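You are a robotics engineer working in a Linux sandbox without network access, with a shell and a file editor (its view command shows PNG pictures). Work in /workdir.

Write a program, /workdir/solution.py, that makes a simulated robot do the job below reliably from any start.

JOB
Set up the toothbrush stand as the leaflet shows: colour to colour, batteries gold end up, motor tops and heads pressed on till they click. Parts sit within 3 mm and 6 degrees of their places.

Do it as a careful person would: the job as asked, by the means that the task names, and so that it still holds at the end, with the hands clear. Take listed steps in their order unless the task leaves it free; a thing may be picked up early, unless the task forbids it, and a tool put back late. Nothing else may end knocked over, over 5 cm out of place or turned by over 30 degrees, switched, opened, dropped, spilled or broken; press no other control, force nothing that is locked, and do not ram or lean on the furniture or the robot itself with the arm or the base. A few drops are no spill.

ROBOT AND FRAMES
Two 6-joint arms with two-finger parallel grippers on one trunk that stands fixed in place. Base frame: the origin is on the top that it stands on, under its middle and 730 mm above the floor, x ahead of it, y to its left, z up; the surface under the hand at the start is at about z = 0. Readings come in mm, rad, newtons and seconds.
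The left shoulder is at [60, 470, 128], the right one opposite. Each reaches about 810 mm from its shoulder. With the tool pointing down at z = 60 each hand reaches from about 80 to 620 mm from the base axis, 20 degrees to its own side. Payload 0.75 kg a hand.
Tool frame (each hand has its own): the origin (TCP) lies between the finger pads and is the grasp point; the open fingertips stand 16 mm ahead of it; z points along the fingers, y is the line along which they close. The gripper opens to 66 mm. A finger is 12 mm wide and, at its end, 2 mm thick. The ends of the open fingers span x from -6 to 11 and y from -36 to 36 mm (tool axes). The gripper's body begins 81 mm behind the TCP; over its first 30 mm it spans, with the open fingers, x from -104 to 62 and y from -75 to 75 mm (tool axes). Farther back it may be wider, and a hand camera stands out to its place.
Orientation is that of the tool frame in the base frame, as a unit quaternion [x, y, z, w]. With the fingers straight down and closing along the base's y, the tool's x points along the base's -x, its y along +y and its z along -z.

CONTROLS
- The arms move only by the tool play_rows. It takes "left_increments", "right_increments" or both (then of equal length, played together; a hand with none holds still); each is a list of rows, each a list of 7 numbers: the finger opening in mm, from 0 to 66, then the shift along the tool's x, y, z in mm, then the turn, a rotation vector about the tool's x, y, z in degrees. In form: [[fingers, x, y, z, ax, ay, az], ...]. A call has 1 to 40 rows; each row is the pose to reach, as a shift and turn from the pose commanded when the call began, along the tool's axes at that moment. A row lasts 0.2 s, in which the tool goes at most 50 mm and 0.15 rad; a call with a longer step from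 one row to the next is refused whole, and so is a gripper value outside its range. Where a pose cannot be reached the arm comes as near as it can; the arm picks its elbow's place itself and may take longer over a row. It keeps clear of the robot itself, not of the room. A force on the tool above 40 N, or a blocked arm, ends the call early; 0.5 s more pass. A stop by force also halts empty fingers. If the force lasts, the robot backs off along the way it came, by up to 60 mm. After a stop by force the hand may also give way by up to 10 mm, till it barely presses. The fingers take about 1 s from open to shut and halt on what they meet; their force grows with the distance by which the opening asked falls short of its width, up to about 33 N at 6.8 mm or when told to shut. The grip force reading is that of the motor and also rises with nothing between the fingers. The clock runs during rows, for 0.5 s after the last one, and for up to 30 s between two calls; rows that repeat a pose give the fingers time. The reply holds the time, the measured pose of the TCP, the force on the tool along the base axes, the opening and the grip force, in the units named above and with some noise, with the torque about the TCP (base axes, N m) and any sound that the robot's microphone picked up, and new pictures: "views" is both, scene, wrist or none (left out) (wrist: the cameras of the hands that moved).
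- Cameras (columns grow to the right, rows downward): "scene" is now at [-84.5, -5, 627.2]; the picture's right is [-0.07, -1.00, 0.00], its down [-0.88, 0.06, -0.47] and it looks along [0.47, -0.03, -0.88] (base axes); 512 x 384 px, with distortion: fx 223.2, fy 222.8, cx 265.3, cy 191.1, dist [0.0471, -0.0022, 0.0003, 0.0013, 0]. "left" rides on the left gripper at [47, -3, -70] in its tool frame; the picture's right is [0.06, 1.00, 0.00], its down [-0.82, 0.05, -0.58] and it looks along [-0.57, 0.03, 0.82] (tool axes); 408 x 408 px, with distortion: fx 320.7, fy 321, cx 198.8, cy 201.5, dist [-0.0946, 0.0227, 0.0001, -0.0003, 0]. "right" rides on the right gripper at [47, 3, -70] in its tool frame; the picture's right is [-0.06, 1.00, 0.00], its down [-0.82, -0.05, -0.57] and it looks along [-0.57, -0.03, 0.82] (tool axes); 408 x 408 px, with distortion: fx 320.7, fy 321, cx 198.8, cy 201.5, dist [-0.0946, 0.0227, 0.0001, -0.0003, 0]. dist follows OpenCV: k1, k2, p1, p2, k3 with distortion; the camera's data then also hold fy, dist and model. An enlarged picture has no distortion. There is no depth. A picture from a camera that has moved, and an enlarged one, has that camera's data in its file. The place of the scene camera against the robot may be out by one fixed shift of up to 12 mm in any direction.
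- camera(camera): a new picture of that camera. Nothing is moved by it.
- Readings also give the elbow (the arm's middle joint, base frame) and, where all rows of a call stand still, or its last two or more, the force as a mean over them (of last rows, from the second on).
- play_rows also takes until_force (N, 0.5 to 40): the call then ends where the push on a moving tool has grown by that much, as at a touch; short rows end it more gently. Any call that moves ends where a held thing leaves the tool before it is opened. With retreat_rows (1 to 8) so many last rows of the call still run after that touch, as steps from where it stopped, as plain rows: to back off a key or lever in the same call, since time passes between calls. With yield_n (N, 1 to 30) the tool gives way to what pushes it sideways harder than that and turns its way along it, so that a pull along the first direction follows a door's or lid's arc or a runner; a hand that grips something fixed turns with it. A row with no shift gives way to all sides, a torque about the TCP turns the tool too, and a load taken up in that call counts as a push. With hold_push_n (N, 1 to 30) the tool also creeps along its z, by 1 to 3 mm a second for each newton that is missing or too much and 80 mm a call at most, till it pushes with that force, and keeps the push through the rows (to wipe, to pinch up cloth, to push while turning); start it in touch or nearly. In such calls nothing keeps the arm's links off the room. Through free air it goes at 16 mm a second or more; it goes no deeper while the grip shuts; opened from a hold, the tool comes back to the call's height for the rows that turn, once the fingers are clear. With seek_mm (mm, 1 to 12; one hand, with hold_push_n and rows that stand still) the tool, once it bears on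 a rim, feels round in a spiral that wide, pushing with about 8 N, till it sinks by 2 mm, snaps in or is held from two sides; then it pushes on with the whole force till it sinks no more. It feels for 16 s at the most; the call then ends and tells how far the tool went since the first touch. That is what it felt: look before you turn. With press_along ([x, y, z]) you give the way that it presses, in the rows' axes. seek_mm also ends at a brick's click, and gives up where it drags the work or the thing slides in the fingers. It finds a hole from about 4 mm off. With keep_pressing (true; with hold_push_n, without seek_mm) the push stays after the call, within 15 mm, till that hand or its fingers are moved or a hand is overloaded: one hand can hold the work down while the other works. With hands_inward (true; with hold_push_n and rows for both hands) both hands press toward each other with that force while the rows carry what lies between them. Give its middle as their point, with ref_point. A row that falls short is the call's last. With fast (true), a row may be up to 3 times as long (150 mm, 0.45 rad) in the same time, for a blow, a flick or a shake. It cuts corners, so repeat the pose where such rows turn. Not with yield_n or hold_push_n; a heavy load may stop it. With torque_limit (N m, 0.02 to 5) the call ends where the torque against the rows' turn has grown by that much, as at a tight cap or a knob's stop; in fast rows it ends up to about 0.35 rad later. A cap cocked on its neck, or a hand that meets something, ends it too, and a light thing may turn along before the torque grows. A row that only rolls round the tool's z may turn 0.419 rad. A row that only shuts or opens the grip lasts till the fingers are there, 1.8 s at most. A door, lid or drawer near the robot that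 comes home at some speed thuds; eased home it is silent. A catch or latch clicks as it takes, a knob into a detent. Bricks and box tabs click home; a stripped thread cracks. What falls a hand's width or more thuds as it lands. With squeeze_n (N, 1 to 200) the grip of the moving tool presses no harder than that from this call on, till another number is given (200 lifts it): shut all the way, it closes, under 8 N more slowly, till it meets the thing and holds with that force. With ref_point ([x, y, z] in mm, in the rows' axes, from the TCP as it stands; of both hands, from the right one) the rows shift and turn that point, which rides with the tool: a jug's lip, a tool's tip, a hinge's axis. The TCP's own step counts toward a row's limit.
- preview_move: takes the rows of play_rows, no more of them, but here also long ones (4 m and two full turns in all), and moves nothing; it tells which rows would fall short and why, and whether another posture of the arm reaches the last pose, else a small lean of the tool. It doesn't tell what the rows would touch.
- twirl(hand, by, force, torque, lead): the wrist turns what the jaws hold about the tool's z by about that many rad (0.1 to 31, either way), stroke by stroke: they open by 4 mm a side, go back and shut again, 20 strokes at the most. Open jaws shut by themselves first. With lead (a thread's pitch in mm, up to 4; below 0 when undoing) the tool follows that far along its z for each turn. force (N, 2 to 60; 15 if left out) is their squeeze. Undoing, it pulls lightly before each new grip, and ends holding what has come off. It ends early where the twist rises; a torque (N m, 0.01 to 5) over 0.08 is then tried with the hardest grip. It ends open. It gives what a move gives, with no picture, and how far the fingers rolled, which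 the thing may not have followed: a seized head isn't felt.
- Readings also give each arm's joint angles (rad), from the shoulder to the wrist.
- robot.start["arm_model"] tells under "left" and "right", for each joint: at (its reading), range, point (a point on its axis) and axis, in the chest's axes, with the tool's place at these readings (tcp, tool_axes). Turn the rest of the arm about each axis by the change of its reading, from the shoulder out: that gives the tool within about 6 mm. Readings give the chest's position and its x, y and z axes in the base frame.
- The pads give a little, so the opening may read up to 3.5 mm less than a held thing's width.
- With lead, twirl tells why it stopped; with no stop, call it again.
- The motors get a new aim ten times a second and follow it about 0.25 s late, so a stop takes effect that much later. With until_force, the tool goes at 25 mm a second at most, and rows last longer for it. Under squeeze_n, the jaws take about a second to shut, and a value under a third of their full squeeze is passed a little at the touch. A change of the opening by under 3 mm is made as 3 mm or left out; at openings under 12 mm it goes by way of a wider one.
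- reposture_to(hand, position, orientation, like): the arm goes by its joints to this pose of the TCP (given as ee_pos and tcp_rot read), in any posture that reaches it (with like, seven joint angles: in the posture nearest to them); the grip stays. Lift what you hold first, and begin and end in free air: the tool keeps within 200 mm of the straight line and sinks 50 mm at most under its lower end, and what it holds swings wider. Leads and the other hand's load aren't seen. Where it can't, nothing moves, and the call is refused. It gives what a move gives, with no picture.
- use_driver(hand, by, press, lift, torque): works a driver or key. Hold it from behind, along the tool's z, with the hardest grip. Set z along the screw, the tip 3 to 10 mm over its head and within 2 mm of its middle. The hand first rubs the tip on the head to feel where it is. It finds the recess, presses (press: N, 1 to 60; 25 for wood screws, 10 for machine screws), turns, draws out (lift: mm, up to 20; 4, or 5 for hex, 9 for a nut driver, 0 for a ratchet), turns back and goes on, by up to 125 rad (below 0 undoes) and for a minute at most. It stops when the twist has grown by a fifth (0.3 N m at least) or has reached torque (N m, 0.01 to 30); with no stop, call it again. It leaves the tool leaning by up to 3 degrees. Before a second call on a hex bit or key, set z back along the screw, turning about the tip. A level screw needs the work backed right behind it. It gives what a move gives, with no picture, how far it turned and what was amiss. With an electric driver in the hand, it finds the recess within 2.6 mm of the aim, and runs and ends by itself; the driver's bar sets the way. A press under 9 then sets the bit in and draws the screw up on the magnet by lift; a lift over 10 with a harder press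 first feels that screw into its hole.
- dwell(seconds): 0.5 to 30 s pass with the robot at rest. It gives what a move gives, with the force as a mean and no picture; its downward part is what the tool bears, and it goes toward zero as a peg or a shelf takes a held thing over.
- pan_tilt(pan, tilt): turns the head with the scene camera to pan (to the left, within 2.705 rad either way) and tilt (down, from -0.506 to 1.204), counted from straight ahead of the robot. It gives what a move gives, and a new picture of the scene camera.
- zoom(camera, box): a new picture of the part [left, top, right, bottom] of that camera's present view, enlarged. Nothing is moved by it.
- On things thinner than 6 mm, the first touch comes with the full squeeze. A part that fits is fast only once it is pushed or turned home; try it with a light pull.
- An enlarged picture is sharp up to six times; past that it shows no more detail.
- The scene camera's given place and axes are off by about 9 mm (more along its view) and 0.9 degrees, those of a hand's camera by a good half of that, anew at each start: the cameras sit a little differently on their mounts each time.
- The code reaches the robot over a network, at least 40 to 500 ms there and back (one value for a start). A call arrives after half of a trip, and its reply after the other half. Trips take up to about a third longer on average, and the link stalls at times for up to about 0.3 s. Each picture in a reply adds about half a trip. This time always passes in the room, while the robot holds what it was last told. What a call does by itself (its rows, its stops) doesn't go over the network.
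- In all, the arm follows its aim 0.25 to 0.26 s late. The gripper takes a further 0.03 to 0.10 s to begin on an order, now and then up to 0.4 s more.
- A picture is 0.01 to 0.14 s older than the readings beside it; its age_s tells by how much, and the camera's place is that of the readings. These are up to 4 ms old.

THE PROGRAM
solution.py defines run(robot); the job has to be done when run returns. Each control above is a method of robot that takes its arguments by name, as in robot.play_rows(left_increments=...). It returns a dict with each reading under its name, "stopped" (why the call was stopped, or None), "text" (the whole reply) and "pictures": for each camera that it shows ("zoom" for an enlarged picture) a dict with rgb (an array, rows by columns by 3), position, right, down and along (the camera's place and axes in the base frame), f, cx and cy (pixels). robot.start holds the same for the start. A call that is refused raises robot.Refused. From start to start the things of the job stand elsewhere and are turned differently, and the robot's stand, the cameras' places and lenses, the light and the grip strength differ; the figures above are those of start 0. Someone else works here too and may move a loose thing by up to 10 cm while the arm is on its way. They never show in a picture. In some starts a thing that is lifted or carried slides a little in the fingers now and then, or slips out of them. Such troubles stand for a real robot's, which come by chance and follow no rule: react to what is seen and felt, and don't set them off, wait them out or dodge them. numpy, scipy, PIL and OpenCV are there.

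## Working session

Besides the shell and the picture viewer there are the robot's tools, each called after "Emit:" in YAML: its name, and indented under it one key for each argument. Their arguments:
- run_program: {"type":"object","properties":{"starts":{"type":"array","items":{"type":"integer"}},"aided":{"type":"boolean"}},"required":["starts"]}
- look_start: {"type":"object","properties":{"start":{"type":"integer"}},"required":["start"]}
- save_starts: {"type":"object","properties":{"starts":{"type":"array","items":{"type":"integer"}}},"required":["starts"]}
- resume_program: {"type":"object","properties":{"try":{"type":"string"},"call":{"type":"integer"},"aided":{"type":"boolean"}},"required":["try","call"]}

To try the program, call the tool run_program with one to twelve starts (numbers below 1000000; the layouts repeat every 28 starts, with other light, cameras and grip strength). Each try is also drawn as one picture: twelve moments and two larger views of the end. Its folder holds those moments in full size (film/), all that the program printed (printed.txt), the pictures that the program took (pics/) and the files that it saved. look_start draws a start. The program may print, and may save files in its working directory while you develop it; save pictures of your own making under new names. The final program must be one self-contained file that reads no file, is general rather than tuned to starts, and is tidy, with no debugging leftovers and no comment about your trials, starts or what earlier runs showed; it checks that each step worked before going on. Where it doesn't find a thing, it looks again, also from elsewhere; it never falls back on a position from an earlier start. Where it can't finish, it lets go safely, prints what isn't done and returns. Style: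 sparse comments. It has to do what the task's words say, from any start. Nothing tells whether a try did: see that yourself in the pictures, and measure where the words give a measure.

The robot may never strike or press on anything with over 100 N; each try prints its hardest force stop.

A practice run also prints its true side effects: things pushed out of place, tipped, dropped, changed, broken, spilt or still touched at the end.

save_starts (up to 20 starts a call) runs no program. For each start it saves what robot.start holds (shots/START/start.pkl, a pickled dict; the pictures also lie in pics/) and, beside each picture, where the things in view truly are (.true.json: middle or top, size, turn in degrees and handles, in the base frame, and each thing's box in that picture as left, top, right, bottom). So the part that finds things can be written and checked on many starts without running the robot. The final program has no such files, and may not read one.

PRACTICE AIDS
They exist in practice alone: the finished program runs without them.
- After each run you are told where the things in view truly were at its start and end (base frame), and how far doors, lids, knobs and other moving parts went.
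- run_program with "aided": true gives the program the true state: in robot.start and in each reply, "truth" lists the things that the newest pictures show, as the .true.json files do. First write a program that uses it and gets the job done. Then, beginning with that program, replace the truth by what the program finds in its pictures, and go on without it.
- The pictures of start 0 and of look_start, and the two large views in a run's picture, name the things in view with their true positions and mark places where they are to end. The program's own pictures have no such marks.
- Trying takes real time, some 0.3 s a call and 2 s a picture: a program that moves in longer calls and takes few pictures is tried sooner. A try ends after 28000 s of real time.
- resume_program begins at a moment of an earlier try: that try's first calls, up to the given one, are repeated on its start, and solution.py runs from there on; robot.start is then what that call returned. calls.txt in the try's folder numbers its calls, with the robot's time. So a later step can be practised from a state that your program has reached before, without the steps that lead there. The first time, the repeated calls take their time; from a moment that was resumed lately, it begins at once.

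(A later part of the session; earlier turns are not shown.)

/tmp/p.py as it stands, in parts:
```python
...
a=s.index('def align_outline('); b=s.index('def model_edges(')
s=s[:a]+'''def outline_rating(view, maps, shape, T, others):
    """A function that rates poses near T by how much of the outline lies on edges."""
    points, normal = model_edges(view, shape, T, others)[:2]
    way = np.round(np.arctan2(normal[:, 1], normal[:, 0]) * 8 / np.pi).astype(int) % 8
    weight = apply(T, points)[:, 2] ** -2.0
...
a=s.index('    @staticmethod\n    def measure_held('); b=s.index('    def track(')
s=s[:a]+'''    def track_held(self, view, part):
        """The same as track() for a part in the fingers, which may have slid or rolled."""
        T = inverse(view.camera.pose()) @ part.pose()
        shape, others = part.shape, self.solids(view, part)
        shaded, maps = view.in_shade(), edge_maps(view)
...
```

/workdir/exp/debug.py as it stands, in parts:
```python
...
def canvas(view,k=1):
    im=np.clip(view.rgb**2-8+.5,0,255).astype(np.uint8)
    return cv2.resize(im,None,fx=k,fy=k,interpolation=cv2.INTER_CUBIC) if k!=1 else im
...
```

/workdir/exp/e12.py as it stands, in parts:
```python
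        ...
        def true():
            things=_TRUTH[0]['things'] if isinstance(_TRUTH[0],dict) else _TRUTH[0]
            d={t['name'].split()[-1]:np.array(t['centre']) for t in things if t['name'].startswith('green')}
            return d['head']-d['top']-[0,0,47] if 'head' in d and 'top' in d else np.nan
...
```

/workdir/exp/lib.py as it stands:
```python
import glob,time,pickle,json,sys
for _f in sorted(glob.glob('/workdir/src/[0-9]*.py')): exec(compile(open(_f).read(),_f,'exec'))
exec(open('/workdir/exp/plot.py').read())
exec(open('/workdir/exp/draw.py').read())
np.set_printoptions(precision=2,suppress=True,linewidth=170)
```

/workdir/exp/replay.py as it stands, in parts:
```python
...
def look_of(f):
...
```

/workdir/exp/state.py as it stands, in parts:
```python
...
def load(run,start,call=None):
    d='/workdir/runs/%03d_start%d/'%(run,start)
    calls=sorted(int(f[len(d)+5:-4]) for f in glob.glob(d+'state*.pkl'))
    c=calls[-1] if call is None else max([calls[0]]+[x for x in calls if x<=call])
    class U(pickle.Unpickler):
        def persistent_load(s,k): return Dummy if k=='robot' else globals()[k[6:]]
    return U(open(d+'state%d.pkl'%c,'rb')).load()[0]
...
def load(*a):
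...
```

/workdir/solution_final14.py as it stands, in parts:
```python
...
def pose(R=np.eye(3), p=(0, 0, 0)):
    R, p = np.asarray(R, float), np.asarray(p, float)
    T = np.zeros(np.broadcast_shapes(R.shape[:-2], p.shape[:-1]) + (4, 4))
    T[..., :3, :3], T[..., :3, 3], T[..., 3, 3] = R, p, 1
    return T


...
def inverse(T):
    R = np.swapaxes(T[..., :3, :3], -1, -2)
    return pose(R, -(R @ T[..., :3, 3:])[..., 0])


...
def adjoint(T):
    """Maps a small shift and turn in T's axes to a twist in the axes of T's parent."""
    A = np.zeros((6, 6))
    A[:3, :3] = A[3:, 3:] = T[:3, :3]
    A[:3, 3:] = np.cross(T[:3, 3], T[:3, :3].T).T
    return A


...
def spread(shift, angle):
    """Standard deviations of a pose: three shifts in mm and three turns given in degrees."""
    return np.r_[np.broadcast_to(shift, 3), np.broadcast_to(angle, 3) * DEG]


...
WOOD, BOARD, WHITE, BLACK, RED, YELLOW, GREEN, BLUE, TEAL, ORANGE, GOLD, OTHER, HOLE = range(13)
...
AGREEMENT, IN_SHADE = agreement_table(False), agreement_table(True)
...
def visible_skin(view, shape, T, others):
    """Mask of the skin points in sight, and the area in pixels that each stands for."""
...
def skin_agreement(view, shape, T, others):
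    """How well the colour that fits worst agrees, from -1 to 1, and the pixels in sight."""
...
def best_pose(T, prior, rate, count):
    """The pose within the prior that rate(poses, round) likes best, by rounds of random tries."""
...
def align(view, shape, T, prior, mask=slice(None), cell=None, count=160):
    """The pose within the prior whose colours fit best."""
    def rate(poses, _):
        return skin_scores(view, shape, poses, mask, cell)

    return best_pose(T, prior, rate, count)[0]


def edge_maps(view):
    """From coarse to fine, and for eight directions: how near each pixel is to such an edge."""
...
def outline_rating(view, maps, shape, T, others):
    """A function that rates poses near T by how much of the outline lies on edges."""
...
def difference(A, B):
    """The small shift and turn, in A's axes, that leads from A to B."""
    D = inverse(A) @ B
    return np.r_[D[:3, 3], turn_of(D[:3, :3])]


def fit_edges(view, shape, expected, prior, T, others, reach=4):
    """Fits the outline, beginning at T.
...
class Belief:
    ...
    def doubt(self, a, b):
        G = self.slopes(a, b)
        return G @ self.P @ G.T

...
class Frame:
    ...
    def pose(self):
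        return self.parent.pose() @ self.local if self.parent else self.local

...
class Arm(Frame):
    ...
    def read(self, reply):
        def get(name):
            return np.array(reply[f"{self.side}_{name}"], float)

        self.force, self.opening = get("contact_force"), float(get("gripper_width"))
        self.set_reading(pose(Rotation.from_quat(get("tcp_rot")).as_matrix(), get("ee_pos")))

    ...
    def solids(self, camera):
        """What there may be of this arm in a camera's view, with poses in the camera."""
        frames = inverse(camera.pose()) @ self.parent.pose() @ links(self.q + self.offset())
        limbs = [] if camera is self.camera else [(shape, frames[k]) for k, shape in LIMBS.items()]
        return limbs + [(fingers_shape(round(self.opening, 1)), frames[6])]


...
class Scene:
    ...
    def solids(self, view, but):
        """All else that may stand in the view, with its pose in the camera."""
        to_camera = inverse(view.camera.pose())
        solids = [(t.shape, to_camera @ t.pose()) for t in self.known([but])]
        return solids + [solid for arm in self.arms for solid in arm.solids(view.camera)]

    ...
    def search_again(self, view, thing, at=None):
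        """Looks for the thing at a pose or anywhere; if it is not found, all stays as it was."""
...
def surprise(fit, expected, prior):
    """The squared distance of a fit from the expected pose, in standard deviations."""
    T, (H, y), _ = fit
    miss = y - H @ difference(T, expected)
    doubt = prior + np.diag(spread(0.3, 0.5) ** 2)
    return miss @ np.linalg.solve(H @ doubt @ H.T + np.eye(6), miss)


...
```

```bash
cd /workdir; cat exp/state.py exp/replay.py exp/rs.py; cat src/01_base.py | sed -n 1,96p
```

```text
exec(open('/workdir/exp/replay.py').read())
exec(open('/workdir/exp/debug.py').read().split('class Recorder')[1].join(['class Recorder','']).split('def guarded')[0])
_CALLS=[0];_N=[0]
class Dummy:
    start=None; Refused=Exception
def load(run,start,call=None):
    d='/workdir/runs/%03d_start%d/'%(run,start)
    calls=sorted(int(f[len(d)+5:-4]) for f in glob.glob(d+'state*.pkl'))
    c=calls[-1] if call is None else max([calls[0]]+[x for x in calls if x<=call])
    class U(pickle.Unpickler):
        def persistent_load(s,k): return Dummy if k=='robot' else globals()[k[6:]]
    return U(open(d+'state%d.pkl'%c,'rb')).load()[0]
def calls(run,start):
    f=open('/workdir/runs/%03d_start%d/log.pkl'%(run,start),'rb'); out=[None]
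    while 1:
        try: out.append(pickle.load(f))
        except EOFError: return out
_load=load
def load(*a):
    j=_load(*a); sc=j.scene
    if not hasattr(sc,'base'):
        sc.base=Frame(j.belief); sc.far_edge=650; j.planner.shunned=[]; j.trying=None
        for p in sc.parts: p.clicked=False
    if not hasattr(sc,'own'): sc.own=j.planner.own
    for p in sc.fixtures+sc.parts:
        if not hasattr(p,'vacated'): p.vacated=[]
        if not hasattr(p,'faced'): p.faced=p.kind!='handle' or not p.shape.is_round
    return j
def survey_at(job,run,start,n):
    """the survey from its overlay picture vNNN.jpg"""
    rgb=cv2.imread('/workdir/runs/%03d_start%d/v%03d.jpg'%(run,start,n))[...,::-1].copy()
    seen=apply(inverse(job.head.pose()),TABLE); seen=(seen[:,:2]/seen[:,2:]).clip([-1.08,-.55],[1.08,.55])*1100
    return View(job.head,rgb,1100,np.array(rgb.shape[1::-1])/2-(seen.min(0)+seen.max(0))/2)
class Fake:
    """replays the first survey of a run"""
    Refused=Exception
    def __init__(s,d):
        fs=sorted(glob.glob(d+'/pics/*.png')); s.start=dict(START)
        s.wide=[f for f in fs if f.endswith('scene.png')][1]; s.z=iter([f for f in fs if 'zoom' in f])
    def pan_tilt(s,**k): return {'pictures':{'scene':picture(s.wide)}}
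    def zoom(s,**k): return {'pictures':{'zoom':picture(next(s.z))}}
def first_survey(d):
    job=Job(Fake(d))
    for h in job.hands: h.set_reading(h.park)
    return job
exec(open('/workdir/exp/lib.py').read())
from PIL import Image
DEBUG=0
def note(*a):
    if DEBUG: print(*a)
def picture(f):
    p=json.load(open(f[:-4]+'.json')); p['rgb']=np.array(Image.open(f).convert('RGB')); return p
START=pickle.load(open('/workdir/shots/0/start.pkl','rb'))
def new_scene(camera):
    B=Belief(); return Scene(B,Frame(B,None,camera,spread(8,.8)),[])
def survey_of(run):
    fs=sorted(glob.glob(run+'/pics/*.png')); k=[i for i,f in enumerate(fs) if f.endswith('scene.png')][1]
    wide=picture(fs[k]); zs=[]
    for f in fs[k+1:]:
        if 'zoom' not in f: break
        p=picture(f)
        if np.abs(np.subtract(p['position'],wide['position'])).max()>1 or len(zs)==12: break
        zs.append(p)
    M=np.zeros((1080,1952,3),np.float32); c=np.array([976,540.])
    for p in zs:
        s=1100/p['f']
        L=cv2.warpAffine(np.float32(p['rgb'])+1,np.array([[s,0,c[0]-s*p['cx']],[0,s,c[1]-s*p['cy']]]),(1952,1080),flags=cv2.INTER_LINEAR,borderValue=(np.nan,)*3)
        new=~np.isnan(L[...,0]); sh=new&(M[...,0]>0); M[new]=L[new]*(M[sh].mean(0)/L[sh].mean(0) if sh.sum()>200 else 1)
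    sc=new_scene(seen_from(wide)); return sc,View(sc.head,np.uint8(M.clip(0,255)),1100,c)
def look_of(f):
    d=pickle.load(open(f,'rb')); sc=new_scene(d['camera']); sc.head.put(None,d['camera']); sc.top=np.array([[0,0,-1.]])
    for t,(state,faced,T,P) in zip(sc.fixtures+sc.parts,d['things']):
        t.state=state; t.put(None,d['camera']@T); A=adjoint(t.local); sc.belief.P[t.slot,t.slot]=A@P@A.T
        if state=='set': t.parent=Frame(sc.belief); t.parent.state='loose'
        t.faced=faced
        if t.kind=='handle' and faced: t.shape=handle_shape(t.key,True)
    for t in sc.parts:
        if t.state=='held':
            F=d['camera']@d['fingers'][0][1]; hand=Frame(sc.belief,None,F); t.hang_on(hand); sc.head.hang_on(hand)
    old=sc.solids; sc.solids=lambda v,but: old(v,but)+[(fingers_shape(round(o,1)),T) for o,T in d['fingers']]
    return sc,View(sc.head,cv2.imdecode(d['rgb'],1),d['f'],d['centre']),(sc.fixtures+sc.parts)[d['target']]
def overlay(sc,v,k=1,only=None):
    im=canvas(v,k)
    for th in only or sc.known(): draw(im,v,th.shape,inverse(v.camera.pose())@th.pose(),sc.solids(v,th),k=k)
    return im
def closeup(f,size=400,mm=22,at=None,thing=None,track=True,edges=True):
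    sc,v,t=look_of(f); t=t if thing is None else [x for x in sc.known() if x.name==thing][0]
    r=sc.track(v,t) if track else None
    T=inverse(v.camera.pose())@t.pose(); p=point(T,t.shape.middle if at is None else at); u=v.project(p); k=size/2/(mm*v.f/p[2])
    M=np.array([[k,0,size/2-k*u[0]],[0,k,size/2-k*u[1]]]); im=cv2.warpAffine(canvas(v),M,(size,size),flags=cv2.INTER_CUBIC)
    if edges:
        for q in v.project(apply(T,model_edges(v,t.shape,T,sc.solids(v,t))[0]))*k+M[:,2]: cv2.circle(im,tuple(int(a+.5) for a in q),1,(255,0,255),-1)
    cv2.putText(im,'%s %s'%(f[-7:-4],r),(3,14),0,.5,(255,255,0)); return im
import re
def rs(f,a,b):
    """replace, with any whitespace in a matching any whitespace"""
    f='/workdir/src/'+[x for x in __import__('os').listdir('/workdir/src') if x.startswith(f)][0]
    s=open(f).read(); pat=r'\s+'.join(map(re.escape,a.split()))
    m=re.findall(pat,s); assert len(m)==1,(f,a,len(m))
    open(f,'w').write(re.sub(pat,lambda _:b,s))
"""Sets up the toothbrush stand: beaker and tube, handles, batteries, motor tops, heads.

Every thing has a solid model whose outline is fitted to the pictures. One Kalman filter holds
the poses of the things together with the errors of the cameras and of the arms' readings.
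Lengths are in mm and angles in rad.
"""
import contextlib
import copy
import functools
import itertools

import cv2
import numpy as np
from scipy.spatial import ConvexHull
from scipy.spatial.transform import Rotation

DEG = np.pi / 180
EX, EY, EZ = np.eye(3)


class Trouble(Exception):
    """A step did not work as planned."""


def unit(v):
    return v / np.maximum(np.linalg.norm(v, axis=-1, keepdims=True), 1e-12)


def turn(vector):
    return Rotation.from_rotvec(np.array(vector, float)).as_matrix()


def turn_of(R):
    return Rotation.from_matrix(R).as_rotvec()


def pose(R=np.eye(3), p=(0, 0, 0)):
    R, p = np.asarray(R, float), np.asarray(p, float)
    T = np.zeros(np.broadcast_shapes(R.shape[:-2], p.shape[:-1]) + (4, 4))
    T[..., :3, :3], T[..., :3, 3], T[..., 3, 3] = R, p, 1
    return T


def flat(x, y, yaw=0.0):
    return pose(turn(EZ * yaw), (x, y, 0))


def moved(T, by):
    return pose(T[..., :3, :3], T[..., :3, 3] + by)


def inverse(T):
    R = np.swapaxes(T[..., :3, :3], -1, -2)
    return pose(R, -(R @ T[..., :3, 3:])[..., 0])


def apply(T, points):
    return points @ np.swapaxes(T[..., :3, :3], -1, -2) + T[..., None, :3, 3]


def point(T, local):
    return T[..., :3, :3] @ np.asarray(local, float) + T[..., :3, 3]


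def frame(z, x):
    """Rotation with the given z axis and with its x axis as near as may be to x."""
    z, x = np.broadcast_arrays(unit(np.asarray(z, float)), x)
    y = unit(np.cross(z, x + [1e-7, 2e-7, 3e-7]))
    return np.stack([np.cross(y, z), y, z], -1)


def adjoint(T):
    """Maps a small shift and turn in T's axes to a twist in the axes of T's parent."""
    A = np.zeros((6, 6))
    A[:3, :3] = A[3:, 3:] = T[:3, :3]
    A[:3, 3:] = np.cross(T[:3, 3], T[:3, :3].T).T
    return A


def yaw_of(T):
    return np.arctan2(T[..., 1, 0], T[..., 0, 0])


def tilt_of(T):
    return np.arccos(np.clip(T[..., 2, 2], -1, 1))


def wrap(angle, period=2 * np.pi):
    return (angle + period / 2) % period - period / 2


def spread(shift, angle):
    """Standard deviations of a pose: three shifts in mm and three turns given in degrees."""
    return np.r_[np.broadcast_to(shift, 3), np.broadcast_to(angle, 3) * DEG]
```

```bash
cd /workdir; sed -n 284,310p src/06_scene.py; sed -n '/^def skin_scores/,$p' src/03_vision.py
```

```text
            far = np.linalg.norm(point(thing.pose(), thing.shape.middle) - eye)
            return thing is not self.stand, thing.kind == "battery", far / thing.shape.radius

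        things = sorted(self.known([self.leaflet] + self.boards), key=rank)
        return {thing: self.track(view, thing, thing is target) for thing in things}

    def read_front(self, view, part, others):
        """Measures where round a part its button or bristles are, or notes where they are not."""
        T = inverse(view.camera.pose()) @ part.pose()
        eye = inverse(T)[:3, 3] - EZ * BUTTON_Z
        size = view.f / np.linalg.norm(eye) * np.hypot(*unit(eye)[:2])
        if size < 0.5:
            return
        score = (button_scores if part.kind == "handle" else tuft_scores)(view, part, T, others)
        best = score.argmax()
        part.unseen &= score > -0.3
        half_hidden = not (score[best - 12] and score[best - 348])
        if half_hidden or score[best] < 0.3:
            return
        angle = best - 180 + np.average(wrap(np.arange(360) - best, 360),
                                        weights=np.maximum(score - 0.85 * score[best], 0))
        sigma = (2.7 + 0.7 / size - 2 * unit(eye[:2]) @ CIRCLE[best, :2]) / score[best] * DEG
        sigma *= 0.7 if part.kind == "head" else 0.9
        measured = T @ flat(0, 0, angle * DEG)
        if part.shape.is_round:
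            part.local = part.local @ inverse(T) @ measured
            part.loosen(spread(0, [0, 0, 20]))
def skin_scores(view, shape, poses, mask=slice(None), cell=None):
    """For each pose: the pixels that have the model's colours, less those that have others."""
    places, normals, colours = (v[mask] for v in shape.skin)
    seen = apply(poses, places)
    facing = inverse(poses)[:, :3, 3] @ normals.T - (places * normals).sum(1)
    area = np.maximum(facing, 0) * view.f ** 2 / np.maximum(seen[..., 2], 15) ** 3
    return (view.agreement[view.cells_at(view.project(seen), cell), colours] * area).sum(1)


def not_glancing(shape, T, least=0.5):
    """Mask of the skin points that face the camera enough to show their own colour."""
    places, normals, _ = shape.skin
    return (unit(normals) * unit(inverse(T)[:3, 3] - places)).sum(1) > least


def skin_agreement(view, shape, T, others):
    """How well the colour that fits worst agrees, from -1 to 1, and the pixels in sight."""
    mask, area = visible_skin(view, shape, T, others)
    mask &= shape.skin[2] != OTHER
    pixels = area[mask].sum()
    mask &= not_glancing(shape, T)
    places, colours, area = shape.skin[0][mask], shape.skin[2][mask], area[mask]
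    agree = view.agreement[view.cells_at(view.project(apply(T, places))), colours]
    means = [np.average(agree[colours == c], weights=area[colours == c]) for c in set(colours)
             if area[colours == c].sum() > 0.12 * area.sum() and (colours == c).sum() > 5]
    return min(means, default=0.15), pixels


def nudged(T, steps):
    return T @ pose(turn(steps[..., 3:]), steps[..., :3])


def best_pose(T, prior, rate, count):
    """The pose within the prior that rate(poses, round) likes best, by rounds of random tries."""
    rng = np.random.default_rng(0)
    values, axes = np.linalg.eigh(prior)
    root = axes * np.sqrt(np.maximum(values, 0))
    mean, shape_of = np.zeros(6), np.eye(6) * 1.3
    for k in range(6):
        tries = mean + rng.normal(size=(count, 6)) @ shape_of.T
        tries[0] = mean
        score = rate(nudged(T, tries @ root.T), k)
        penalty = (tries ** 2).sum(1) * np.abs(score).max() / 300
        order = np.argsort(penalty - score)[:max(20, count // 16)]
        mean = tries[order].mean(0)
        shape_of = np.linalg.cholesky(np.cov(tries[order].T) + 0.15 * shape_of @ shape_of.T)
    return nudged(T, root @ mean), score[order].mean()


def align(view, shape, T, prior, mask=slice(None), cell=None, count=160):
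    """The pose within the prior whose colours fit best."""
    def rate(poses, _):
        return skin_scores(view, shape, poses, mask, cell)

    return best_pose(T, prior, rate, count)[0]


def edge_maps(view):
    """From coarse to fine, and for eight directions: how near each pixel is to such an edge."""
    smooth = cv2.GaussianBlur(view.rgb, (0, 0), 0.8)
    across, down = (cv2.Sobel(smooth, -1, *way) / 8 for way in ((1, 0), (0, 1)))
    slopes = np.array([np.linalg.norm(across * np.cos(a) + down * np.sin(a), axis=2)
                       for a in np.float32(np.arange(8) * np.pi / 8)])
    most = slopes.max(0) + 1e-6
    maps = np.clip((most - 0.12) / 0.35, 0, 1) * (slopes / most) ** 8
    return np.array([[cv2.GaussianBlur(cv2.dilate(layer, np.ones((n, n))), (0, 0), 0.5 + n / 3)
                      for layer in maps] for n in (7, 3, 1)])


def outline_rating(view, maps, shape, T, others):
    """A function that rates poses near T by how much of the outline lies on edges."""
    points, normal = model_edges(view, shape, T, others)[:2]
    way = np.round(np.arctan2(normal[:, 1], normal[:, 0]) * 8 / np.pi).astype(int) % 8
    weight = apply(T, points)[:, 2] ** -2.0
    weight *= (len(points) > 15) / (weight.sum() + 1e-12)

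    def rate(poses, fineness=5):
        at = np.clip(view.project(apply(poses, points)) + 0.5, 0, view.size - 1).astype(int)
        return maps[fineness // 2][way, at[..., 1], at[..., 0]] @ weight

    return rate


def model_edges(view, shape, T, others):
    """The thing's edges in sight: points, their normals in the picture and both sides' colours."""
    points, way = shape.outline(inverse(T)[:3, 3])
    seen = apply(T, points)
    pixels = view.project(seen)
    keep = (seen[:, 2] > 15) & view.shows(pixels, 5)
    points, way, seen, pixels = points[keep], way[keep], seen[keep], pixels[keep]
    normal = unit(view.project(apply(T, points + way * 0.1)) - pixels)[:, ::-1] * [1, -1]
    step = np.array([-0.3, 0.3, -2.5, 2.5])[:, None, None]
    hits = first_hits(view.rays(pixels + step * normal).reshape(-1, 3), [(shape, T)] + others)
    which, far, colour = (v.reshape(4, -1) for v in hits)
    behind = far - np.linalg.norm(seen, axis=1)
    blur = 1 + 4 * np.sqrt(seen[:, 2] / view.f)
    on = (which[:2] == 0) & (np.abs(behind[:2]) < blur)
    clear = (behind[:2] > -blur).all(0) & (which[:2] == which[2:]).all(0) \
        & (colour[:2] == colour[2:]).all(0)
    outline = on.any(0) & (which[:2] != 0).any(0) & ((behind[:2].max(0) > 2 * blur) | ~on.all(0))
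    outline &= np.where(on[0], which[1] <= 0, which[0] <= 0) | (behind[:2].max(0) > 2 * blur) \
        | (colour[0] != colour[1])
    step_down = on.any(0) & (behind[:2].max(0) > 2 * blur)
    border = (which[:2] == 0).all(0) & (colour[0] != colour[1]) & (colour[:2] != OTHER).all(0)
    keep = clear & on.any(0) & (outline | step_down & (colour[0] != colour[1]) | border)
    flip = ~on[0]
    normal[flip] *= -1
    inner, outer = np.where(flip, colour[1], colour[0]), np.where(flip, colour[0], colour[1])
    keep &= (inner != OTHER) & ((inner != outer) | (inner == WHITE))
    return points[keep], normal[keep], inner[keep], outer[keep], ~on.all(0)[keep]


def find_edges(view, pixels, normal, inner, outer, reach):
    """Offsets along the normals to the likeliest edges in the picture, and how sure each is."""
    steps = np.arange(-reach - 3, reach + 3.1, 0.5)
    line = pixels[:, None] + steps[:, None] * normal[:, None]
    side = normal[:, None, ::-1] * [1, -1]
    profile = sum(cv2.remap(view.rgb, np.float32(line + k * side), None, cv2.INTER_CUBIC,
                            borderMode=cv2.BORDER_REPLICATE) for k in (-1, 0, 1)) / 3
    slope = np.linalg.norm(profile[:, 4:] - profile[:, :-4], axis=2)
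    cells = view.cells_at(line)
    side_of = view.agreement[cells, inner[:, None]] - 0.5 * view.agreement[cells, outer[:, None]]
    change = (side_of[:, :-12] + side_of[:, 2:-10] - side_of[:, 10:-2] - side_of[:, 12:]) / 2
    darker = (outer == HOLE) * 1 - (inner == HOLE)
    fall = (profile[:, 2:-10] - profile[:, 10:-2]).mean(2) * darker[:, None]
    change = np.where(darker[:, None] != 0, fall.clip(-1, 1), change)
    before, here, after = slope[:, 3:-5], slope[:, 4:-4], slope[:, 5:-3]
    offsets = steps[6:-6]
    merit = np.log(here + 0.1) + 0.8 * change - 0.8 * (offsets / reach) ** 2
    merit[(here < before) | (here <= after)] = -99
    best = np.arange(len(pixels)), merit.argmax(1)
    bend = np.minimum(before[best] - 2 * here[best] + after[best], -1e-6)
    sure = np.clip((here[best] - 0.4) / 1.2, 0, 1) * np.clip(0.4 + 0.6 * change[best], 0.05, 1)
    return offsets[best[1]] + 0.25 * (before[best] - after[best]) / bend, sure * (merit[best] > -99)


def difference(A, B):
    """The small shift and turn, in A's axes, that leads from A to B."""
    D = inverse(A) @ B
    return np.r_[D[:3, 3], turn_of(D[:3, :3])]


def fit_edges(view, shape, expected, prior, T, others, reach=4):
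    """Fits the outline, beginning at T.

    Returns the pose, the evidence (rows H and values y with H @ step = y at unit noise)
    and the share of the edges that were found; or None if too few edges are in sight.
    """
    stiffness = np.zeros((7, 7))
    stiffness[:6, :6] = np.linalg.inv(prior + np.diag(spread(0.01, 0.01) ** 2))
    grown = 0.0
    passes = np.geomspace(2 * reach, 3, 3 + (reach > 6)).round()
    for reach, tolerance in zip(passes, (passes - 0.6) / 2):
        points, normal, inner, outer, is_outline = model_edges(view, shape, T, others)
        if len(points) < 15:
            return None
        scale = view.f / point(T, shape.middle)[2].clip(30)
        stiffness[6, 6] = 1 / (0.25 ** 2 + (0.08 * scale) ** 2)
        pixels = view.project(apply(T, points))
        offset, sure = find_edges(view, pixels, normal, inner, outer, reach)
        sure = sure * min(1, shape.pitch * scale / 3) / 0.6 ** 2
        target = (pixels * normal).sum(1) + offset
        swing = np.abs((normal * view.slopes(T, points)[:, :, 5]).sum(1))
        turning = swing > 0.25 * scale * np.hypot(*points.T[:2]).clip(0, 15)
        turning &= not shape.is_round
        for width in tolerance * np.array([3, 2, 1.4, 1, 1]):
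            J = np.c_[np.einsum("ni,nij->nj", normal, view.slopes(T, points)), is_outline]
            J[:, 5] *= turning
            miss = target - (view.project(apply(T, points)) * normal).sum(1) - grown * is_outline
            weight = sure / (1 + (miss / width) ** 2) ** 2
            info, pull = J.T * weight @ J, J.T * weight @ miss
            off = np.r_[difference(expected, T), grown]
            off[5] *= not shape.is_round
            step = np.linalg.solve(info + stiffness, pull - stiffness @ off)
            fitted, grown_at = T, grown
            T, grown = nudged(T, step[:6]), grown + step[6]
    share = info[:6, 6] / (info[6, 6] + stiffness[6, 6])
    pull = pull[:6] - share * (pull[6] - stiffness[6, 6] * grown_at)
    values, axes = np.linalg.eigh(info[:6, :6] - np.outer(share, info[6, :6]))
    values = np.sqrt(np.maximum(values, 1e-9))
    found = (np.abs(miss) < 1.2) & (sure > 0.15 * sure.max())
    telling = inner != outer
    return fitted, (values[:, None] * axes.T, axes.T @ pull / values), \
        found[telling].sum() / max(telling.sum(), 12)
```

```bash
cd /workdir; cat > /tmp/t1.py <<'E'
exec(open('exp/state.py').read())
DEBUG=1
sc,v,t=look_of('runs/049_start22/l185.pkl')
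print(t.name,t.state,t.pose()[:3,3], np.sqrt(np.diag(sc.belief.doubt(v.camera,t)))/spread(1,1))
T=inverse(v.camera.pose())@t.pose(); others=sc.solids(v,t)
prior=sc.belief.doubt(v.camera,t)
slip,ab=t.slip(); A=adjoint(ab)*slip
for P in (prior,prior+A@A.T):
    mask,_=visible_skin(v,t.shape,T,others)
    st=align(v,t.shape,T,P,mask)
    fit=fit_edges(v,t.shape,T,P,st,others,6)
    print(difference(T,st)/spread(1,1), fit and (difference(T,fit[0])/spread(1,1),fit[2],skin_agreement(v,t.shape,fit[0],others),surprise(fit,T,P)))
print(sc.search_again(v,t))
im=v.rgb; cv2.imwrite('/tmp/a.png',np.hstack([cv2.resize(canvas(v)[50:200,130:280],(600,600),interpolation=cv2.INTER_CUBIC), cv2.resize(np.uint8(np.clip(AGREEMENT[v.cell][50:200,130:280][...,[WHITE,WOOD,RED]]*127+127,0,255)),(600,600),interpolation=cv2.INTER_NEAREST)]))
E
python3 /tmp/t1.py
```

```text
red head loose [145.93  -3.9    2.93] [3.25 4.46 5.77 0.99 0.59 0.99]
[ -1.17 -11.58  27.25  -3.8   -0.43   0.81] (array([ -6.31, -16.53,  18.81,  -3.02,   0.75,  -0.15]), np.float64(0.1330049261083744), (np.float64(0.9772460426185763), np.float64(2433.9302797688224)), np.float64(24.7313755882496))
[  3.64 -12.83  39.95  -9.99   1.92  -0.29] (array([  6.76, -16.89,  17.71,   0.02,  -9.55,  -1.02]), np.float64(0.08064516129032258), (np.float64(0.9460386163609898), np.float64(2696.757558016471)), np.float64(13.43153229446901))
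False
```

View /tmp/a.png

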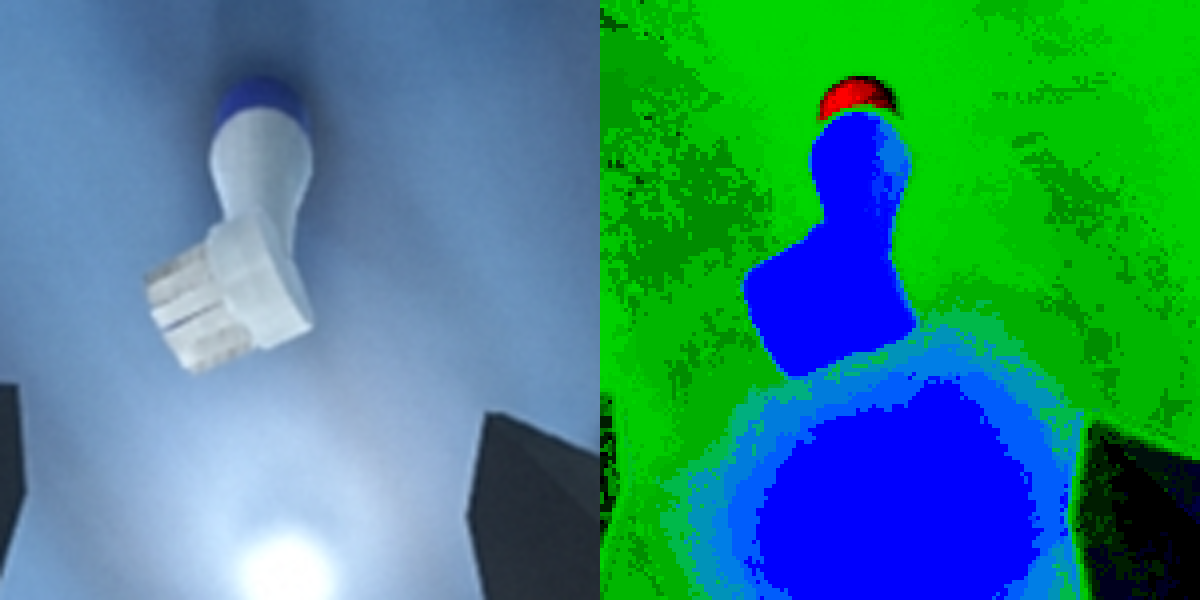

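```bash
cd /workdir
sed -i 's/sc.top=np.array(\[\[0,0,-1.\]\])/sc.top=np.array([[0,0,-200.]])/' exp/replay.py
cat > /tmp/t1.py <<'E'
exec(open('exp/state.py').read())
import time
DEBUG=1
sc,v,t=look_of('runs/049_start22/l185.pkl')
T=inverse(v.camera.pose())@t.pose(); others=sc.solids(v,t)
prior=sc.belief.doubt(v.camera,t)
slip,ab=t.slip(); A=adjoint(ab)*slip
t0=time.time(); maps=edge_maps(v); print(time.time()-t0)
for P in (prior,prior+A@A.T):
  for st,reach in ((T,6),(T,12),(best_pose(T,P,outline_rating(v,maps,t.shape,T,others),480)[0],4)):
    fit=fit_edges(v,t.shape,T,P,st,others,reach)
    print(reach,(difference(T,st)/spread(1,1)).round(1), fit and ((difference(T,fit[0])/spread(1,1)).round(1),round(fit[2],2),skin_agreement(v,t.shape,fit[0],others)[0].round(2),surprise(fit,T,P).round(1)))
print(sc.search_again(v,t))
E
python3 /tmp/t1.py; ls shots | sort -n | tr '\n' ' '; ls shots/0 shots/0/pics; ls runs/049_start22 | grep -v -E '^(l[0-9]|v[0-9]|state)'
```

```text
0.042073965072631836
6 [0. 0. 0. 0. 0. 0.] (array([ 2.3,  4.8, -7.2,  1.2, -0.5,  0.3]), np.float64(0.91), np.float64(1.0), np.float64(3.4))
12 [0. 0. 0. 0. 0. 0.] (array([ 2.4,  4.8, -6.8,  1.1, -0.5,  0.4]), np.float64(0.97), np.float64(1.0), np.float64(3.4))
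4 [ 2.6  5.2 -4.8  1.  -0.5 -0.1] (array([ 2.4,  4.8, -6.8,  1.1, -0.5,  0.4]), np.float64(0.97), np.float64(1.0), np.float64(3.4))
6 [0. 0. 0. 0. 0. 0.] (array([ 2.3,  5. , -5.9,  1. , -0.3, 26.4]), np.float64(0.6), np.float64(0.94), np.float64(20.2))
12 [0. 0. 0. 0. 0. 0.] (array([ 2.4,  4.7, -7.6,  1.2, -0.7,  0.9]), np.float64(0.97), np.float64(1.0), np.float64(1.6))
4 [ 2.7  5.  -6.1  1.2 -0.9  0.1] (array([ 2.4,  4.7, -7.5,  1.2, -0.7,  0.9]), np.float64(0.97), np.float64(1.0), np.float64(1.5))
    red head [146.  -4.  33.] tilt 0/1 found 0.26 agree 0.89 score 1492 area 2039 gap -0.1 True
    red head [140. -15.  38.] tilt 28/44 found 0.32 agree -0.82 score 1418 area 3166 gap 10.7 True
    red head [140. -17.  33.] tilt 49/46 found 0.26 agree -0.79 score 1349 area 2987 gap 6.6 True
    red head [146.  -6.  28.] tilt 71/34 found 0.30 agree -0.74 score 1437 area 2884 gap -2.0 True
    red head [147.   2.  34.] tilt 1/2 found 0.65 agree 0.81 score 1449 area 1967 gap 0.1 False
    red head [147.   2.  34.] tilt 1/2 found 0.65 agree 0.81 score 1449 area 1967 gap 0.1 True
    red head [147.   0.  33.] tilt 1/0 found 0.64 agree 0.90 score 1556 area 2045 gap -0.2 True
    red head [144.  -4.  33.] tilt 1/1 found 0.33 agree 0.84 score 1506 area 2101 gap 0.1 True
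    red head [147.  -0.  33.] tilt 1/3 found 0.56 agree 0.84 score 1686 area 2163 gap 0.1 True
    red head [147.  -1.  33.] tilt 1/4 found 0.59 agree 0.90 score 1748 area 2193 gap 0.1 True
    red head [140. -11.  33.] tilt 1/3 found 0.16 agree 0.88 score 1345 area 1876 gap -0.2 True
    red head [142. -10.  33.] tilt 1/1 found 0.17 agree 0.78 score 1275 area 1819 gap -0.0 True
    red head [148.   3.  34.] tilt 1/3 found 0.62 agree 0.80 score 1448 area 1752 gap 0.1 True
True
0 1 2 3 4 5 6 7 8 9 10 11 12 13 14 15 16 17 18 19 28 29 30 31 shots/0:
pics
start.pkl

shots/0/pics:
000_left.json
000_left.png
000_left.true.json
000_right.json
000_right.png
000_right.true.json
000_scene.json
000_scene.png
000_scene.true.json
calls.txt
dbg.txt
film
film.png
log.pkl
pics
printed.txt
solution.py
```

Emit:
save_starts:
  starts: [20,21,22,23,24,25,48,50]

```text
shots/20: start.pkl, pics/000_scene.true.json, pics/000_right.true.json, pics/000_left.true.json
shots/21: start.pkl, pics/000_scene.true.json, pics/000_right.true.json, pics/000_left.true.json
shots/22: start.pkl, pics/000_scene.true.json, pics/000_right.true.json, pics/000_left.true.json
shots/23: start.pkl, pics/000_scene.true.json, pics/000_right.true.json, pics/000_left.true.json
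shots/24: start.pkl, pics/000_scene.true.json, pics/000_right.true.json, pics/000_left.true.json
shots/25: start.pkl, pics/000_scene.true.json, pics/000_right.true.json, pics/000_left.true.json
shots/48: start.pkl, pics/000_scene.true.json, pics/000_right.true.json, pics/000_left.true.json
shots/50: start.pkl, pics/000_scene.true.json, pics/000_right.true.json, pics/000_left.true.json
```

```bash
cd /workdir; python3 -c "
import json
d=json.load(open('shots/3/pics/000_scene.true.json'))
print(type(d), len(d)); 
for t in (d if isinstance(d,list) else d.get('things',d))[:30]: print(t)
" | cut -c1-220
```

```text
<class 'dict'> 2
{'name': 'red brush handle', 'centre': [292.0, 210.0, 47.0], 'size': [26.0, 26.0, 78.0], 'yaw': -104.0, 'tilt': 0, 'foot_top_z': [8.0, 86.0], 'box': [195, 174, 209, 193]}
{'name': 'black brush battery', 'centre': [392.0, 248.0, 33.0], 'size': [14.0, 14.0, 50.0], 'yaw': -44.0, 'tilt': 0, 'foot_top_z': [8.0, 59.0], 'box': [193, 156, 201, 167]}
{'name': 'yellow brush handle', 'centre': [398.0, 312.0, 47.0], 'size': [26.0, 26.0, 78.0], 'yaw': -78.0, 'tilt': 0, 'foot_top_z': [8.0, 86.0], 'box': [170, 148, 186, 167]}
{'name': 'black brush battery', 'centre': [297.0, 360.0, 25.0], 'size': [14.0, 14.0, 50.0], 'yaw': 21.0, 'tilt': 0, 'foot_top_z': [0.0, 51.0], 'box': [154, 180, 165, 191]}
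{'name': 'green brush handle', 'centre': [321.0, 95.0, 28.0], 'size': [26.0, 26.0, 78.0], 'yaw': -129.0, 'tilt': 69, 'foot_top_z': [-2.0, 59.0], 'box': [228, 171, 251, 188]}
{'name': 'black brush battery', 'centre': [297.0, 256.0, 33.0], 'size': [14.0, 14.0, 50.0], 'yaw': -100.0, 'tilt': 0, 'foot_top_z': [8.0, 59.0], 'box': [186, 179, 194, 190]}
{'name': 'blue brush handle', 'centre': [296.0, 295.0, 47.0], 'size': [26.0, 26.0, 78.0], 'yaw': 123.0, 'tilt': 0, 'foot_top_z': [8.0, 86.0], 'box': [168, 172, 185, 192]}
{'name': 'black brush battery', 'centre': [426.0, 260.0, 33.0], 'size': [14.0, 14.0, 50.0], 'yaw': 161.0, 'tilt': 0, 'foot_top_z': [8.0, 59.0], 'box': [192, 149, 200, 160]}
{'name': 'orange rinse beaker', 'centre': [392.0, 176.0, 46.0], 'size': [56.0, 56.0, 75.0], 'yaw': -105.0, 'tilt': 0, 'foot_top_z': [8.0, 83.0], 'box': [206, 147, 226, 171]}
{'name': 'teal toothpaste tube', 'centre': [403.0, -190.0, 63.0], 'size': [43.0, 29.0, 110.0], 'yaw': -96.0, 'tilt': 0, 'foot_top_z': [8.0, 118.0], 'box': [316, 143, 333, 167]}
{'name': 'red motor top', 'centre': [383.0, -380.0, 21.0], 'size': [26.0, 26.0, 59.0], 'yaw': -180.0, 'tilt': 90, 'foot_top_z': [8.0, 34.0], 'box': [370, 158, 380, 174]}
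{'name': 'red brush head', 'centre': [257.0, -350.0, 41.0], 'size': [13.0, 16.0, 66.0], 'yaw': -91.0, 'tilt': 0, 'foot_top_z': [8.0, 75.0], 'box': [372, 189, 386, 201]}
{'name': 'yellow motor top', 'centre': [154.0, -223.0, 13.0], 'size': [26.0, 26.0, 59.0], 'yaw': -7.0, 'tilt': 90, 'foot_top_z': [-3.0, 29.0], 'box': [330, 225, 352, 235]}
{'name': 'yellow brush head', 'centre': [258.0, -296.0, 41.0], 'size': [13.0, 16.0, 66.0], 'yaw': -91.0, 'tilt': 0, 'foot_top_z': [8.0, 75.0], 'box': [355, 189, 367, 201]}
{'name': 'green motor top', 'centre': [352.0, -268.0, 21.0], 'size': [26.0, 26.0, 59.0], 'yaw': 56.0, 'tilt': 90, 'foot_top_z': [8.0, 34.0], 'box': [337, 170, 355, 182]}
{'name': 'green brush head', 'centre': [259.0, -242.0, 41.0], 'size': [13.0, 16.0, 66.0], 'yaw': -91.0, 'tilt': 0, 'foot_top_z': [8.0, 75.0], 'box': [339, 188, 349, 201]}
```

```bash
cd /workdir; python3 - <<'E'
import json,glob
for s in list(range(26))+[28,29,30,31,48,50]:
    seen={}
    for c in ('scene','left','right'):
        d=json.load(open(f'shots/{s}/pics/000_{c}.true.json'))
        for t in d['things']: seen[(t['name'],tuple(t.get('centre',())))]=t
    out=[]
    for t in seen.values():
        if t.get('tilt',0)>5 and 'top' not in t['name'] and 'leaf' not in t['name']: out.append('%s %s t%d y%d'%(t['name'].split()[-1],[int(x) for x in t['centre']],t['tilt'],t['yaw']))
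    print(s,'; '.join(out))
E
```

```text
0 battery [202, 382, 7] t90 y-1
1 battery [474, 339, 7] t90 y-90; beaker [478, 245, 42] t46 y105
2 handle [273, 444, 13] t90 y-179; handle [429, 114, 13] t90 y27
3 handle [321, 95, 28] t69 y-129
4 handle [387, 553, 13] t90 y-4
5 handle [274, 97, 27] t77 y-20
6 handle [326, 498, 13] t90 y173
7 handle [444, 314, 13] t90 y87
8 beaker [439, 308, 26] t86 y-101
9 battery [292, 586, 7] t90 y180; handle [504, 493, 13] t90 y95
10 handle [234, 405, 13] t90 y178; handle [316, 96, 27] t65 y-6
11 battery [252, 195, 7] t90 y1
12 tube [442, -25, 37] t63 y-90
13 tube [505, -75, 11] t95 y69
14 battery [274, 379, 7] t90 y7
15 handle [312, 494, 13] t90 y-1; battery [265, 480, 7] t90 y0; handle [422, 174, 13] t90 y180
16 battery [252, 334, 7] t90 y0; handle [372, 46, 27] t66 y-3; battery [472, 249, 7] t90 y-91; beaker [401, 321, 42] t13 y-25
17 
18 beaker [428, 158, 43] t41 y83
19 handle [369, 434, 13] t90 y3; handle [246, 125, 13] t90 y0
20 handle [412, 191, 13] t90 y3; beaker [455, 364, 26] t86 y103; tube [355, 7, 11] t95 y-4
21 handle [219, 390, 13] t90 y6
22 battery [208, 473, 7] t90 y0
23 handle [299, 589, 13] t90 y-179; handle [235, 605, 13] t90 y3
24 
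25 handle [394, 551, 13] t90 y179; beaker [428, 225, 26] t86 y173
28 battery [202, 382, 7] t90 y-1
29 battery [474, 339, 7] t90 y-90; beaker [478, 245, 42] t46 y105
30 handle [273, 444, 13] t90 y-179; handle [429, 114, 13] t90 y27
31 handle [321, 95, 28] t69 y-129
48 handle [412, 191, 13] t90 y3; beaker [455, 364, 26] t86 y103; tube [355, 7, 11] t95 y-4
50 battery [208, 473, 7] t90 y0
```

```bash
cd /workdir; grep -n -A8 "^def about" src/*.py; grep -n -B1 -A28 "^def tube_shape" src/02_shapes.py; grep -n "^TUBE" -A3 src/02_shapes.py; grep -n "blocks" src/02_shapes.py; cat src/07_hand.py | sed -n 1,175p
```

```text
src/05_arm.py:18:def about(axis, angle):
src/05_arm.py-19-    angle = np.asarray(angle, float)
src/05_arm.py-20-    return turn(angle.reshape(-1, 1) * axis).reshape(angle.shape + (3, 3))
src/05_arm.py-21-
src/05_arm.py-22-
src/05_arm.py-23-def links(q):
src/05_arm.py-24-    """The frames at the six joints and at the TCP, from the shoulder."""
src/05_arm.py-25-    q = np.moveaxis(q, -1, 0)
src/05_arm.py-26-    waist = about(EZ, q[0])
171-
172:def tube_shape():
173-    body = [piece(ring(*a), ring(*b), TEAL) for a, b in zip(TUBE, TUBE[1:])]
174-    return Shape(lathe([(0, 14, WHITE), (16, 14)]) + body,
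175-                 [post(0, 45, 14.5, 16), box(-12.5, 12.5, -18, 18, 45, 66),
176-                  box(-9.5, 9.5, -19.5, 19.5, 66, 84), box(-6, 6, -21, 21, 84, 98),
177-                  box(-3.5, 3.5, -21.5, 21.5, 98, 110)])
178-
179-
180-def stand_shape():
181-    def plate(z, inset):
182-        return square(z, -62.5 + inset, 62.5 - inset, -110 + inset, 110 - inset, 4 - inset)
183-
184-    pieces = [piece(plate(0, 0), plate(PLATE_Z - 1.5, 0), WHITE),
185-              piece(plate(PLATE_Z - 1.5, 0), plate(PLATE_Z, 1.5), WHITE)]
186-    blocks = [box(-62.5, 62.5, -110, 110, 0, PLATE_Z)]
187-    cups = [((SOCKET_X, ROW[name]), 18.2, SOCKET_Z, colour) for name, colour in COLOURS.items()]
188-    for at, radius, z, colour in cups + [(BEAKER_AT, 28.6, 24, OTHER), (TUBE_AT, 18.5, 32, OTHER)]:
189-        pieces += lathe([(PLATE_Z, radius, colour), (z, radius)], at)
190-        pieces.append(patch(z, radius - 4.5, OTHER, at))
191-        blocks.append(post(PLATE_Z, z, radius, at=at))
192-    return Shape(pieces, blocks, pitch=1.6, count=2400)
193-
194-
195-def board_shape(radius, z):
196-    """A parts board with its row of holders or pins."""
197-    h, row = BOARD_HALF, [(-68, y * 55 / 54) for y in ROW.values()]
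198-    return Shape([piece(square(0, -h, h, -h, h), square(BOARD_Z, -h, h, -h, h), BOARD)]
199-                 + [lathe([(BOARD_Z, radius, OTHER), (z, radius)], at)[0] for at in row],
200-                 [box(-h, h, -h, h, 0, BOARD_Z)] + [post(BOARD_Z, z, radius, at=at) for at in row])
11:TUBE = np.array([(16, 14.5, 14.5), (40, 13.4, 16.2), (63, 10.6, 18), (87, 6, 19.8),
12-                 (110, 0.6, 21.5)])
13-LEAFLET_HALF, LEAFLET_RUN, LEAFLET_Z = 212.0, 154.0, 266.0
14-
51:    def __init__(self, pieces, blocks=(), is_round=False, pitch=None, count=900):
54:        self.blocks = list(blocks)
186:    blocks = [box(-62.5, 62.5, -110, 110, 0, PLATE_Z)]
191:        blocks.append(post(PLATE_Z, z, radius, at=at))
192:    return Shape(pieces, blocks, pitch=1.6, count=2400)
# Moving a hand and taking pictures.

FULL_OPENING = 66.0
STIFFNESS = np.array([87, 265, 227, 45, 75, 25]) * 1000.0  # of the joints, in N mm per rad


class Stopped(Trouble):
    """The robot ended a move early."""


def weight_levers(q):
    """The torque of the arm's own weight on each joint, in units of about 1 N m."""
    frames = links(q)
    elbow, wrist, tool = frames[2][:3, 3], frames[3][:3, 3], frames[6][:3, 3]
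    masses = [(1, 0.8, elbow / 2), (3, 0.9, (elbow + wrist) / 2),
              (6, 1.0, 0.6 * wrist + 0.4 * tool)]
    motion = twists(q)
    return sum(-0.00981 * mass * (motion[2] + np.cross(motion[3:].T, at)[:, 2])
               * (np.arange(6) < n + 1)
               for n, mass, at in masses)


class Lag:
    """Learns how far each joint rests from its command: sag, a bias and a band of friction."""

    def __init__(self):
        self.terms = np.array([[0, 0, 0.2], [0.12, 0, 0.55], [0.14, 0, 0.45],
                               [0.5, 0, 0.15], [0.3, 0, 0.15], [0, 0, 0.3]]) * DEG
        self.P = np.array([np.diag(np.array([sag, 0.2, 0.12]) * DEG) ** 2
                           for sag in (0, 0.04, 0.04, 0.3, 0.3, 0)])

    @staticmethod
    def features(q, way):
        return np.c_[weight_levers(q), np.ones(6), -way]

    def at(self, q, way):
        return (self.terms * self.features(q, way)).sum(1)

    def learn(self, q, way, lag):
        self.P[:, 1, 1] += (0.07 * DEG) ** 2
        x = self.features(q, way)
        Px = (self.P @ x[..., None])[..., 0]
        gain = Px / ((Px * x).sum(1) + (0.08 * DEG) ** 2)[:, None] * (np.abs(way) > 0.9)[:, None]
        self.terms += gain * np.clip(lag - self.at(q, way), -0.6 * DEG, 0.6 * DEG)[:, None]
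        self.P -= gain[:, :, None] * Px[:, None]


class Hand(Arm):
    def __init__(self, belief, robot, side):
        super().__init__(belief, robot.start, side)
        self.robot, self.pair = robot, [self]
        self.lag = Lag()
        self.aim = None
        self.grip = self.width = FULL_OPENING
        self.park = pose(DOWN, (250, self.sign * 470, 270))

    def call(self, name, **arguments):
        try:
            reply = getattr(self.robot, name)(**arguments)
        except self.robot.Refused as refusal:
            self.aim = None
            raise Stopped(refusal) from None
        if self.held and any(word in str(reply.get("heard")) for word in ("snap", "click")):
            self.held.clicked = True
        if name != "zoom":
            for hand in self.pair:
                hand.read(reply)
        return reply

    def resting_aim(self):
        return self.mount @ links(self.q - self.lag.at(self.q, np.zeros(6)))[-1]

    def shy_away(self):
        """A small step away from the robot's body, close to which all moves fall short."""
        away = unit(EX + unit((self.reading - self.mount)[:3, 3] * [1, 1, 0])) + EZ / 2
        row = [self.grip, *(8 * away @ self.reading[:3, :3]).tolist(), 0, 0, 0]
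        self.call("play_rows", **{self.side + "_increments": [row]})

    def resync(self):
        """Makes the commanded pose known by commanding the present one outright."""
        for _ in range(4):
            aim = self.resting_aim()
            with contextlib.suppress(Stopped):
                self.call("reposture_to", hand=self.side, position=aim[:3, 3].tolist(),
                          orientation=Rotation.from_matrix(aim[:3, :3]).as_quat().tolist())
                self.aim = aim
                return
            self.shy_away()
        raise Stopped("the " + self.side + " hand is stuck")

    def play(self, aims, grips, **options):
        """Plays poses for the motors, each with an opening."""
        lead = difference(self.aim, aims[0])
        count = int(max(np.linalg.norm(lead[:3]) / 45, np.linalg.norm(lead[3:]) / 0.14))
        if count:
            shares = np.arange(1, count + 1)[:, None] / (count + 1)
            aims = np.vstack([nudged(self.aim, shares * lead), aims])
            grips = np.r_[[self.grip] * count, grips]
        for first in range(0, len(aims), 40):
            steps = inverse(self.aim) @ aims[first:first + 40]
            rows = np.c_[np.clip(grips[first:first + 40], 0, FULL_OPENING), steps[:, :3, 3],
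                         turn_of(steps[:, :3, :3]) / DEG]
            reply = self.call("play_rows", **{self.side + "_increments": rows.tolist()}, **options)
            if reply["stopped"] or "out of reach" in reply["text"]:
                self.aim = None
                if "robot's body" in reply["text"]:
                    self.shy_away()
                raise Stopped(reply["stopped"] or "out of reach")
            self.aim, self.grip = aims[first:first + 40][-1], rows[-1, 0]
        return reply

    def drive(self, path, speed=1.0, grip=None, free=True):
        """Goes through joint readings, with the commands set off by the expected lag."""
        if self.aim is None:
            self.resync()
        path = np.vstack([self.q, np.clip(path, LOW + 2 * DEG, HIGH - 2 * DEG)])
        steps = (lambda T: inverse(T[:-1]) @ T[1:])(links(path)[-1])
        lengths = np.max([np.linalg.norm(steps[:, :3, 3], axis=1) / 36,
                          np.linalg.norm(turn_of(steps[:, :3, :3]), axis=1) / 0.11,
                          np.abs(np.diff(path, axis=0)).max(1) / 0.16], 0) / speed + 1e-6
        lengths *= np.interp(path[1:, 2], [STRETCHED, 1.0], [2.2, 1])
        total = lengths.sum()
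        pace = np.ones(int(total + 1 + 1.4 * (total > 1)))
        pace[[0, -1]] = 0.3
        way, aims, before = np.zeros(6), [], self.q
        for s in np.cumsum(pace) / pace.sum() * total:
            q = np.array([np.interp(s, np.r_[0, np.cumsum(lengths)], column) for column in path.T])
            way = np.clip(way + (q - before) / (0.04 * DEG), -1, 1)
            aims.append(q - self.lag.at(q, way))
            before = q
        grip = self.grip if grip is None else grip
        aims.append(aims[-1])
        reply = self.play(self.mount @ links(np.array(aims))[-1], np.full(len(aims), grip))
        lag = wrap(self.q - aims[-1])
        if np.abs(lag - self.lag.at(self.q, way)).max() > 5 * DEG:
            note('DESYNC', lag / DEG)  #D
            self.aim = None
            raise Stopped("the " + self.side + " hand does not follow")
        if free:
            self.lag.learn(self.q, way, lag)
        return reply

    def push(self, q, at, force):
        """Stays at the readings q and bears down on the point `at` with about that force."""
        motion = twists(q + self.offset())
        lever = motion[2] + np.cross(motion[3:].T, point(inverse(self.parent.pose()), at))[:, 2]
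        torque = -force * lever
        aim = q - self.lag.at(q, np.clip(torque / 1000, -1, 1)) + torque / STIFFNESS
        if self.aim is None:
            self.resync()
        self.play(self.mount @ links(np.array([aim] * 3))[-1], [self.grip] * 3)

    def feel_down(self, depth):
        """Sinks by up to that depth, until the tool meets something."""
        if self.aim is None:
            self.resync()
        aims = moved(self.aim, -EZ * np.arange(0, depth + 5, 5)[:, None])
        self.play(aims, np.full(len(aims), self.grip), until_force=8)

    def line(self, T, start=None):
        """Joint readings along the straight way to a true pose."""
        start = self.pose() if start is None else start
        step = difference(start, T)
        count = 1 + int(max(np.linalg.norm(step[:3]) / 12, np.linalg.norm(step[3:]) / 0.08))
        return self.solve(nudged(start, np.linspace(0, 1, count + 1)[1:, None] * step))

    def error(self, T):
        """How far the tool is from the pose T, in mm and in rad."""
        return np.linalg.norm(difference(self.pose(), T).reshape(2, 3), axis=1)

    def settle(self, T, within):
        """Goes to a pose and corrects what is left, but does not push on against what stops it."""
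        stalls = 0
        for _ in range(6):
            before, (far, turned) = self.pose(), self.error(T)
```

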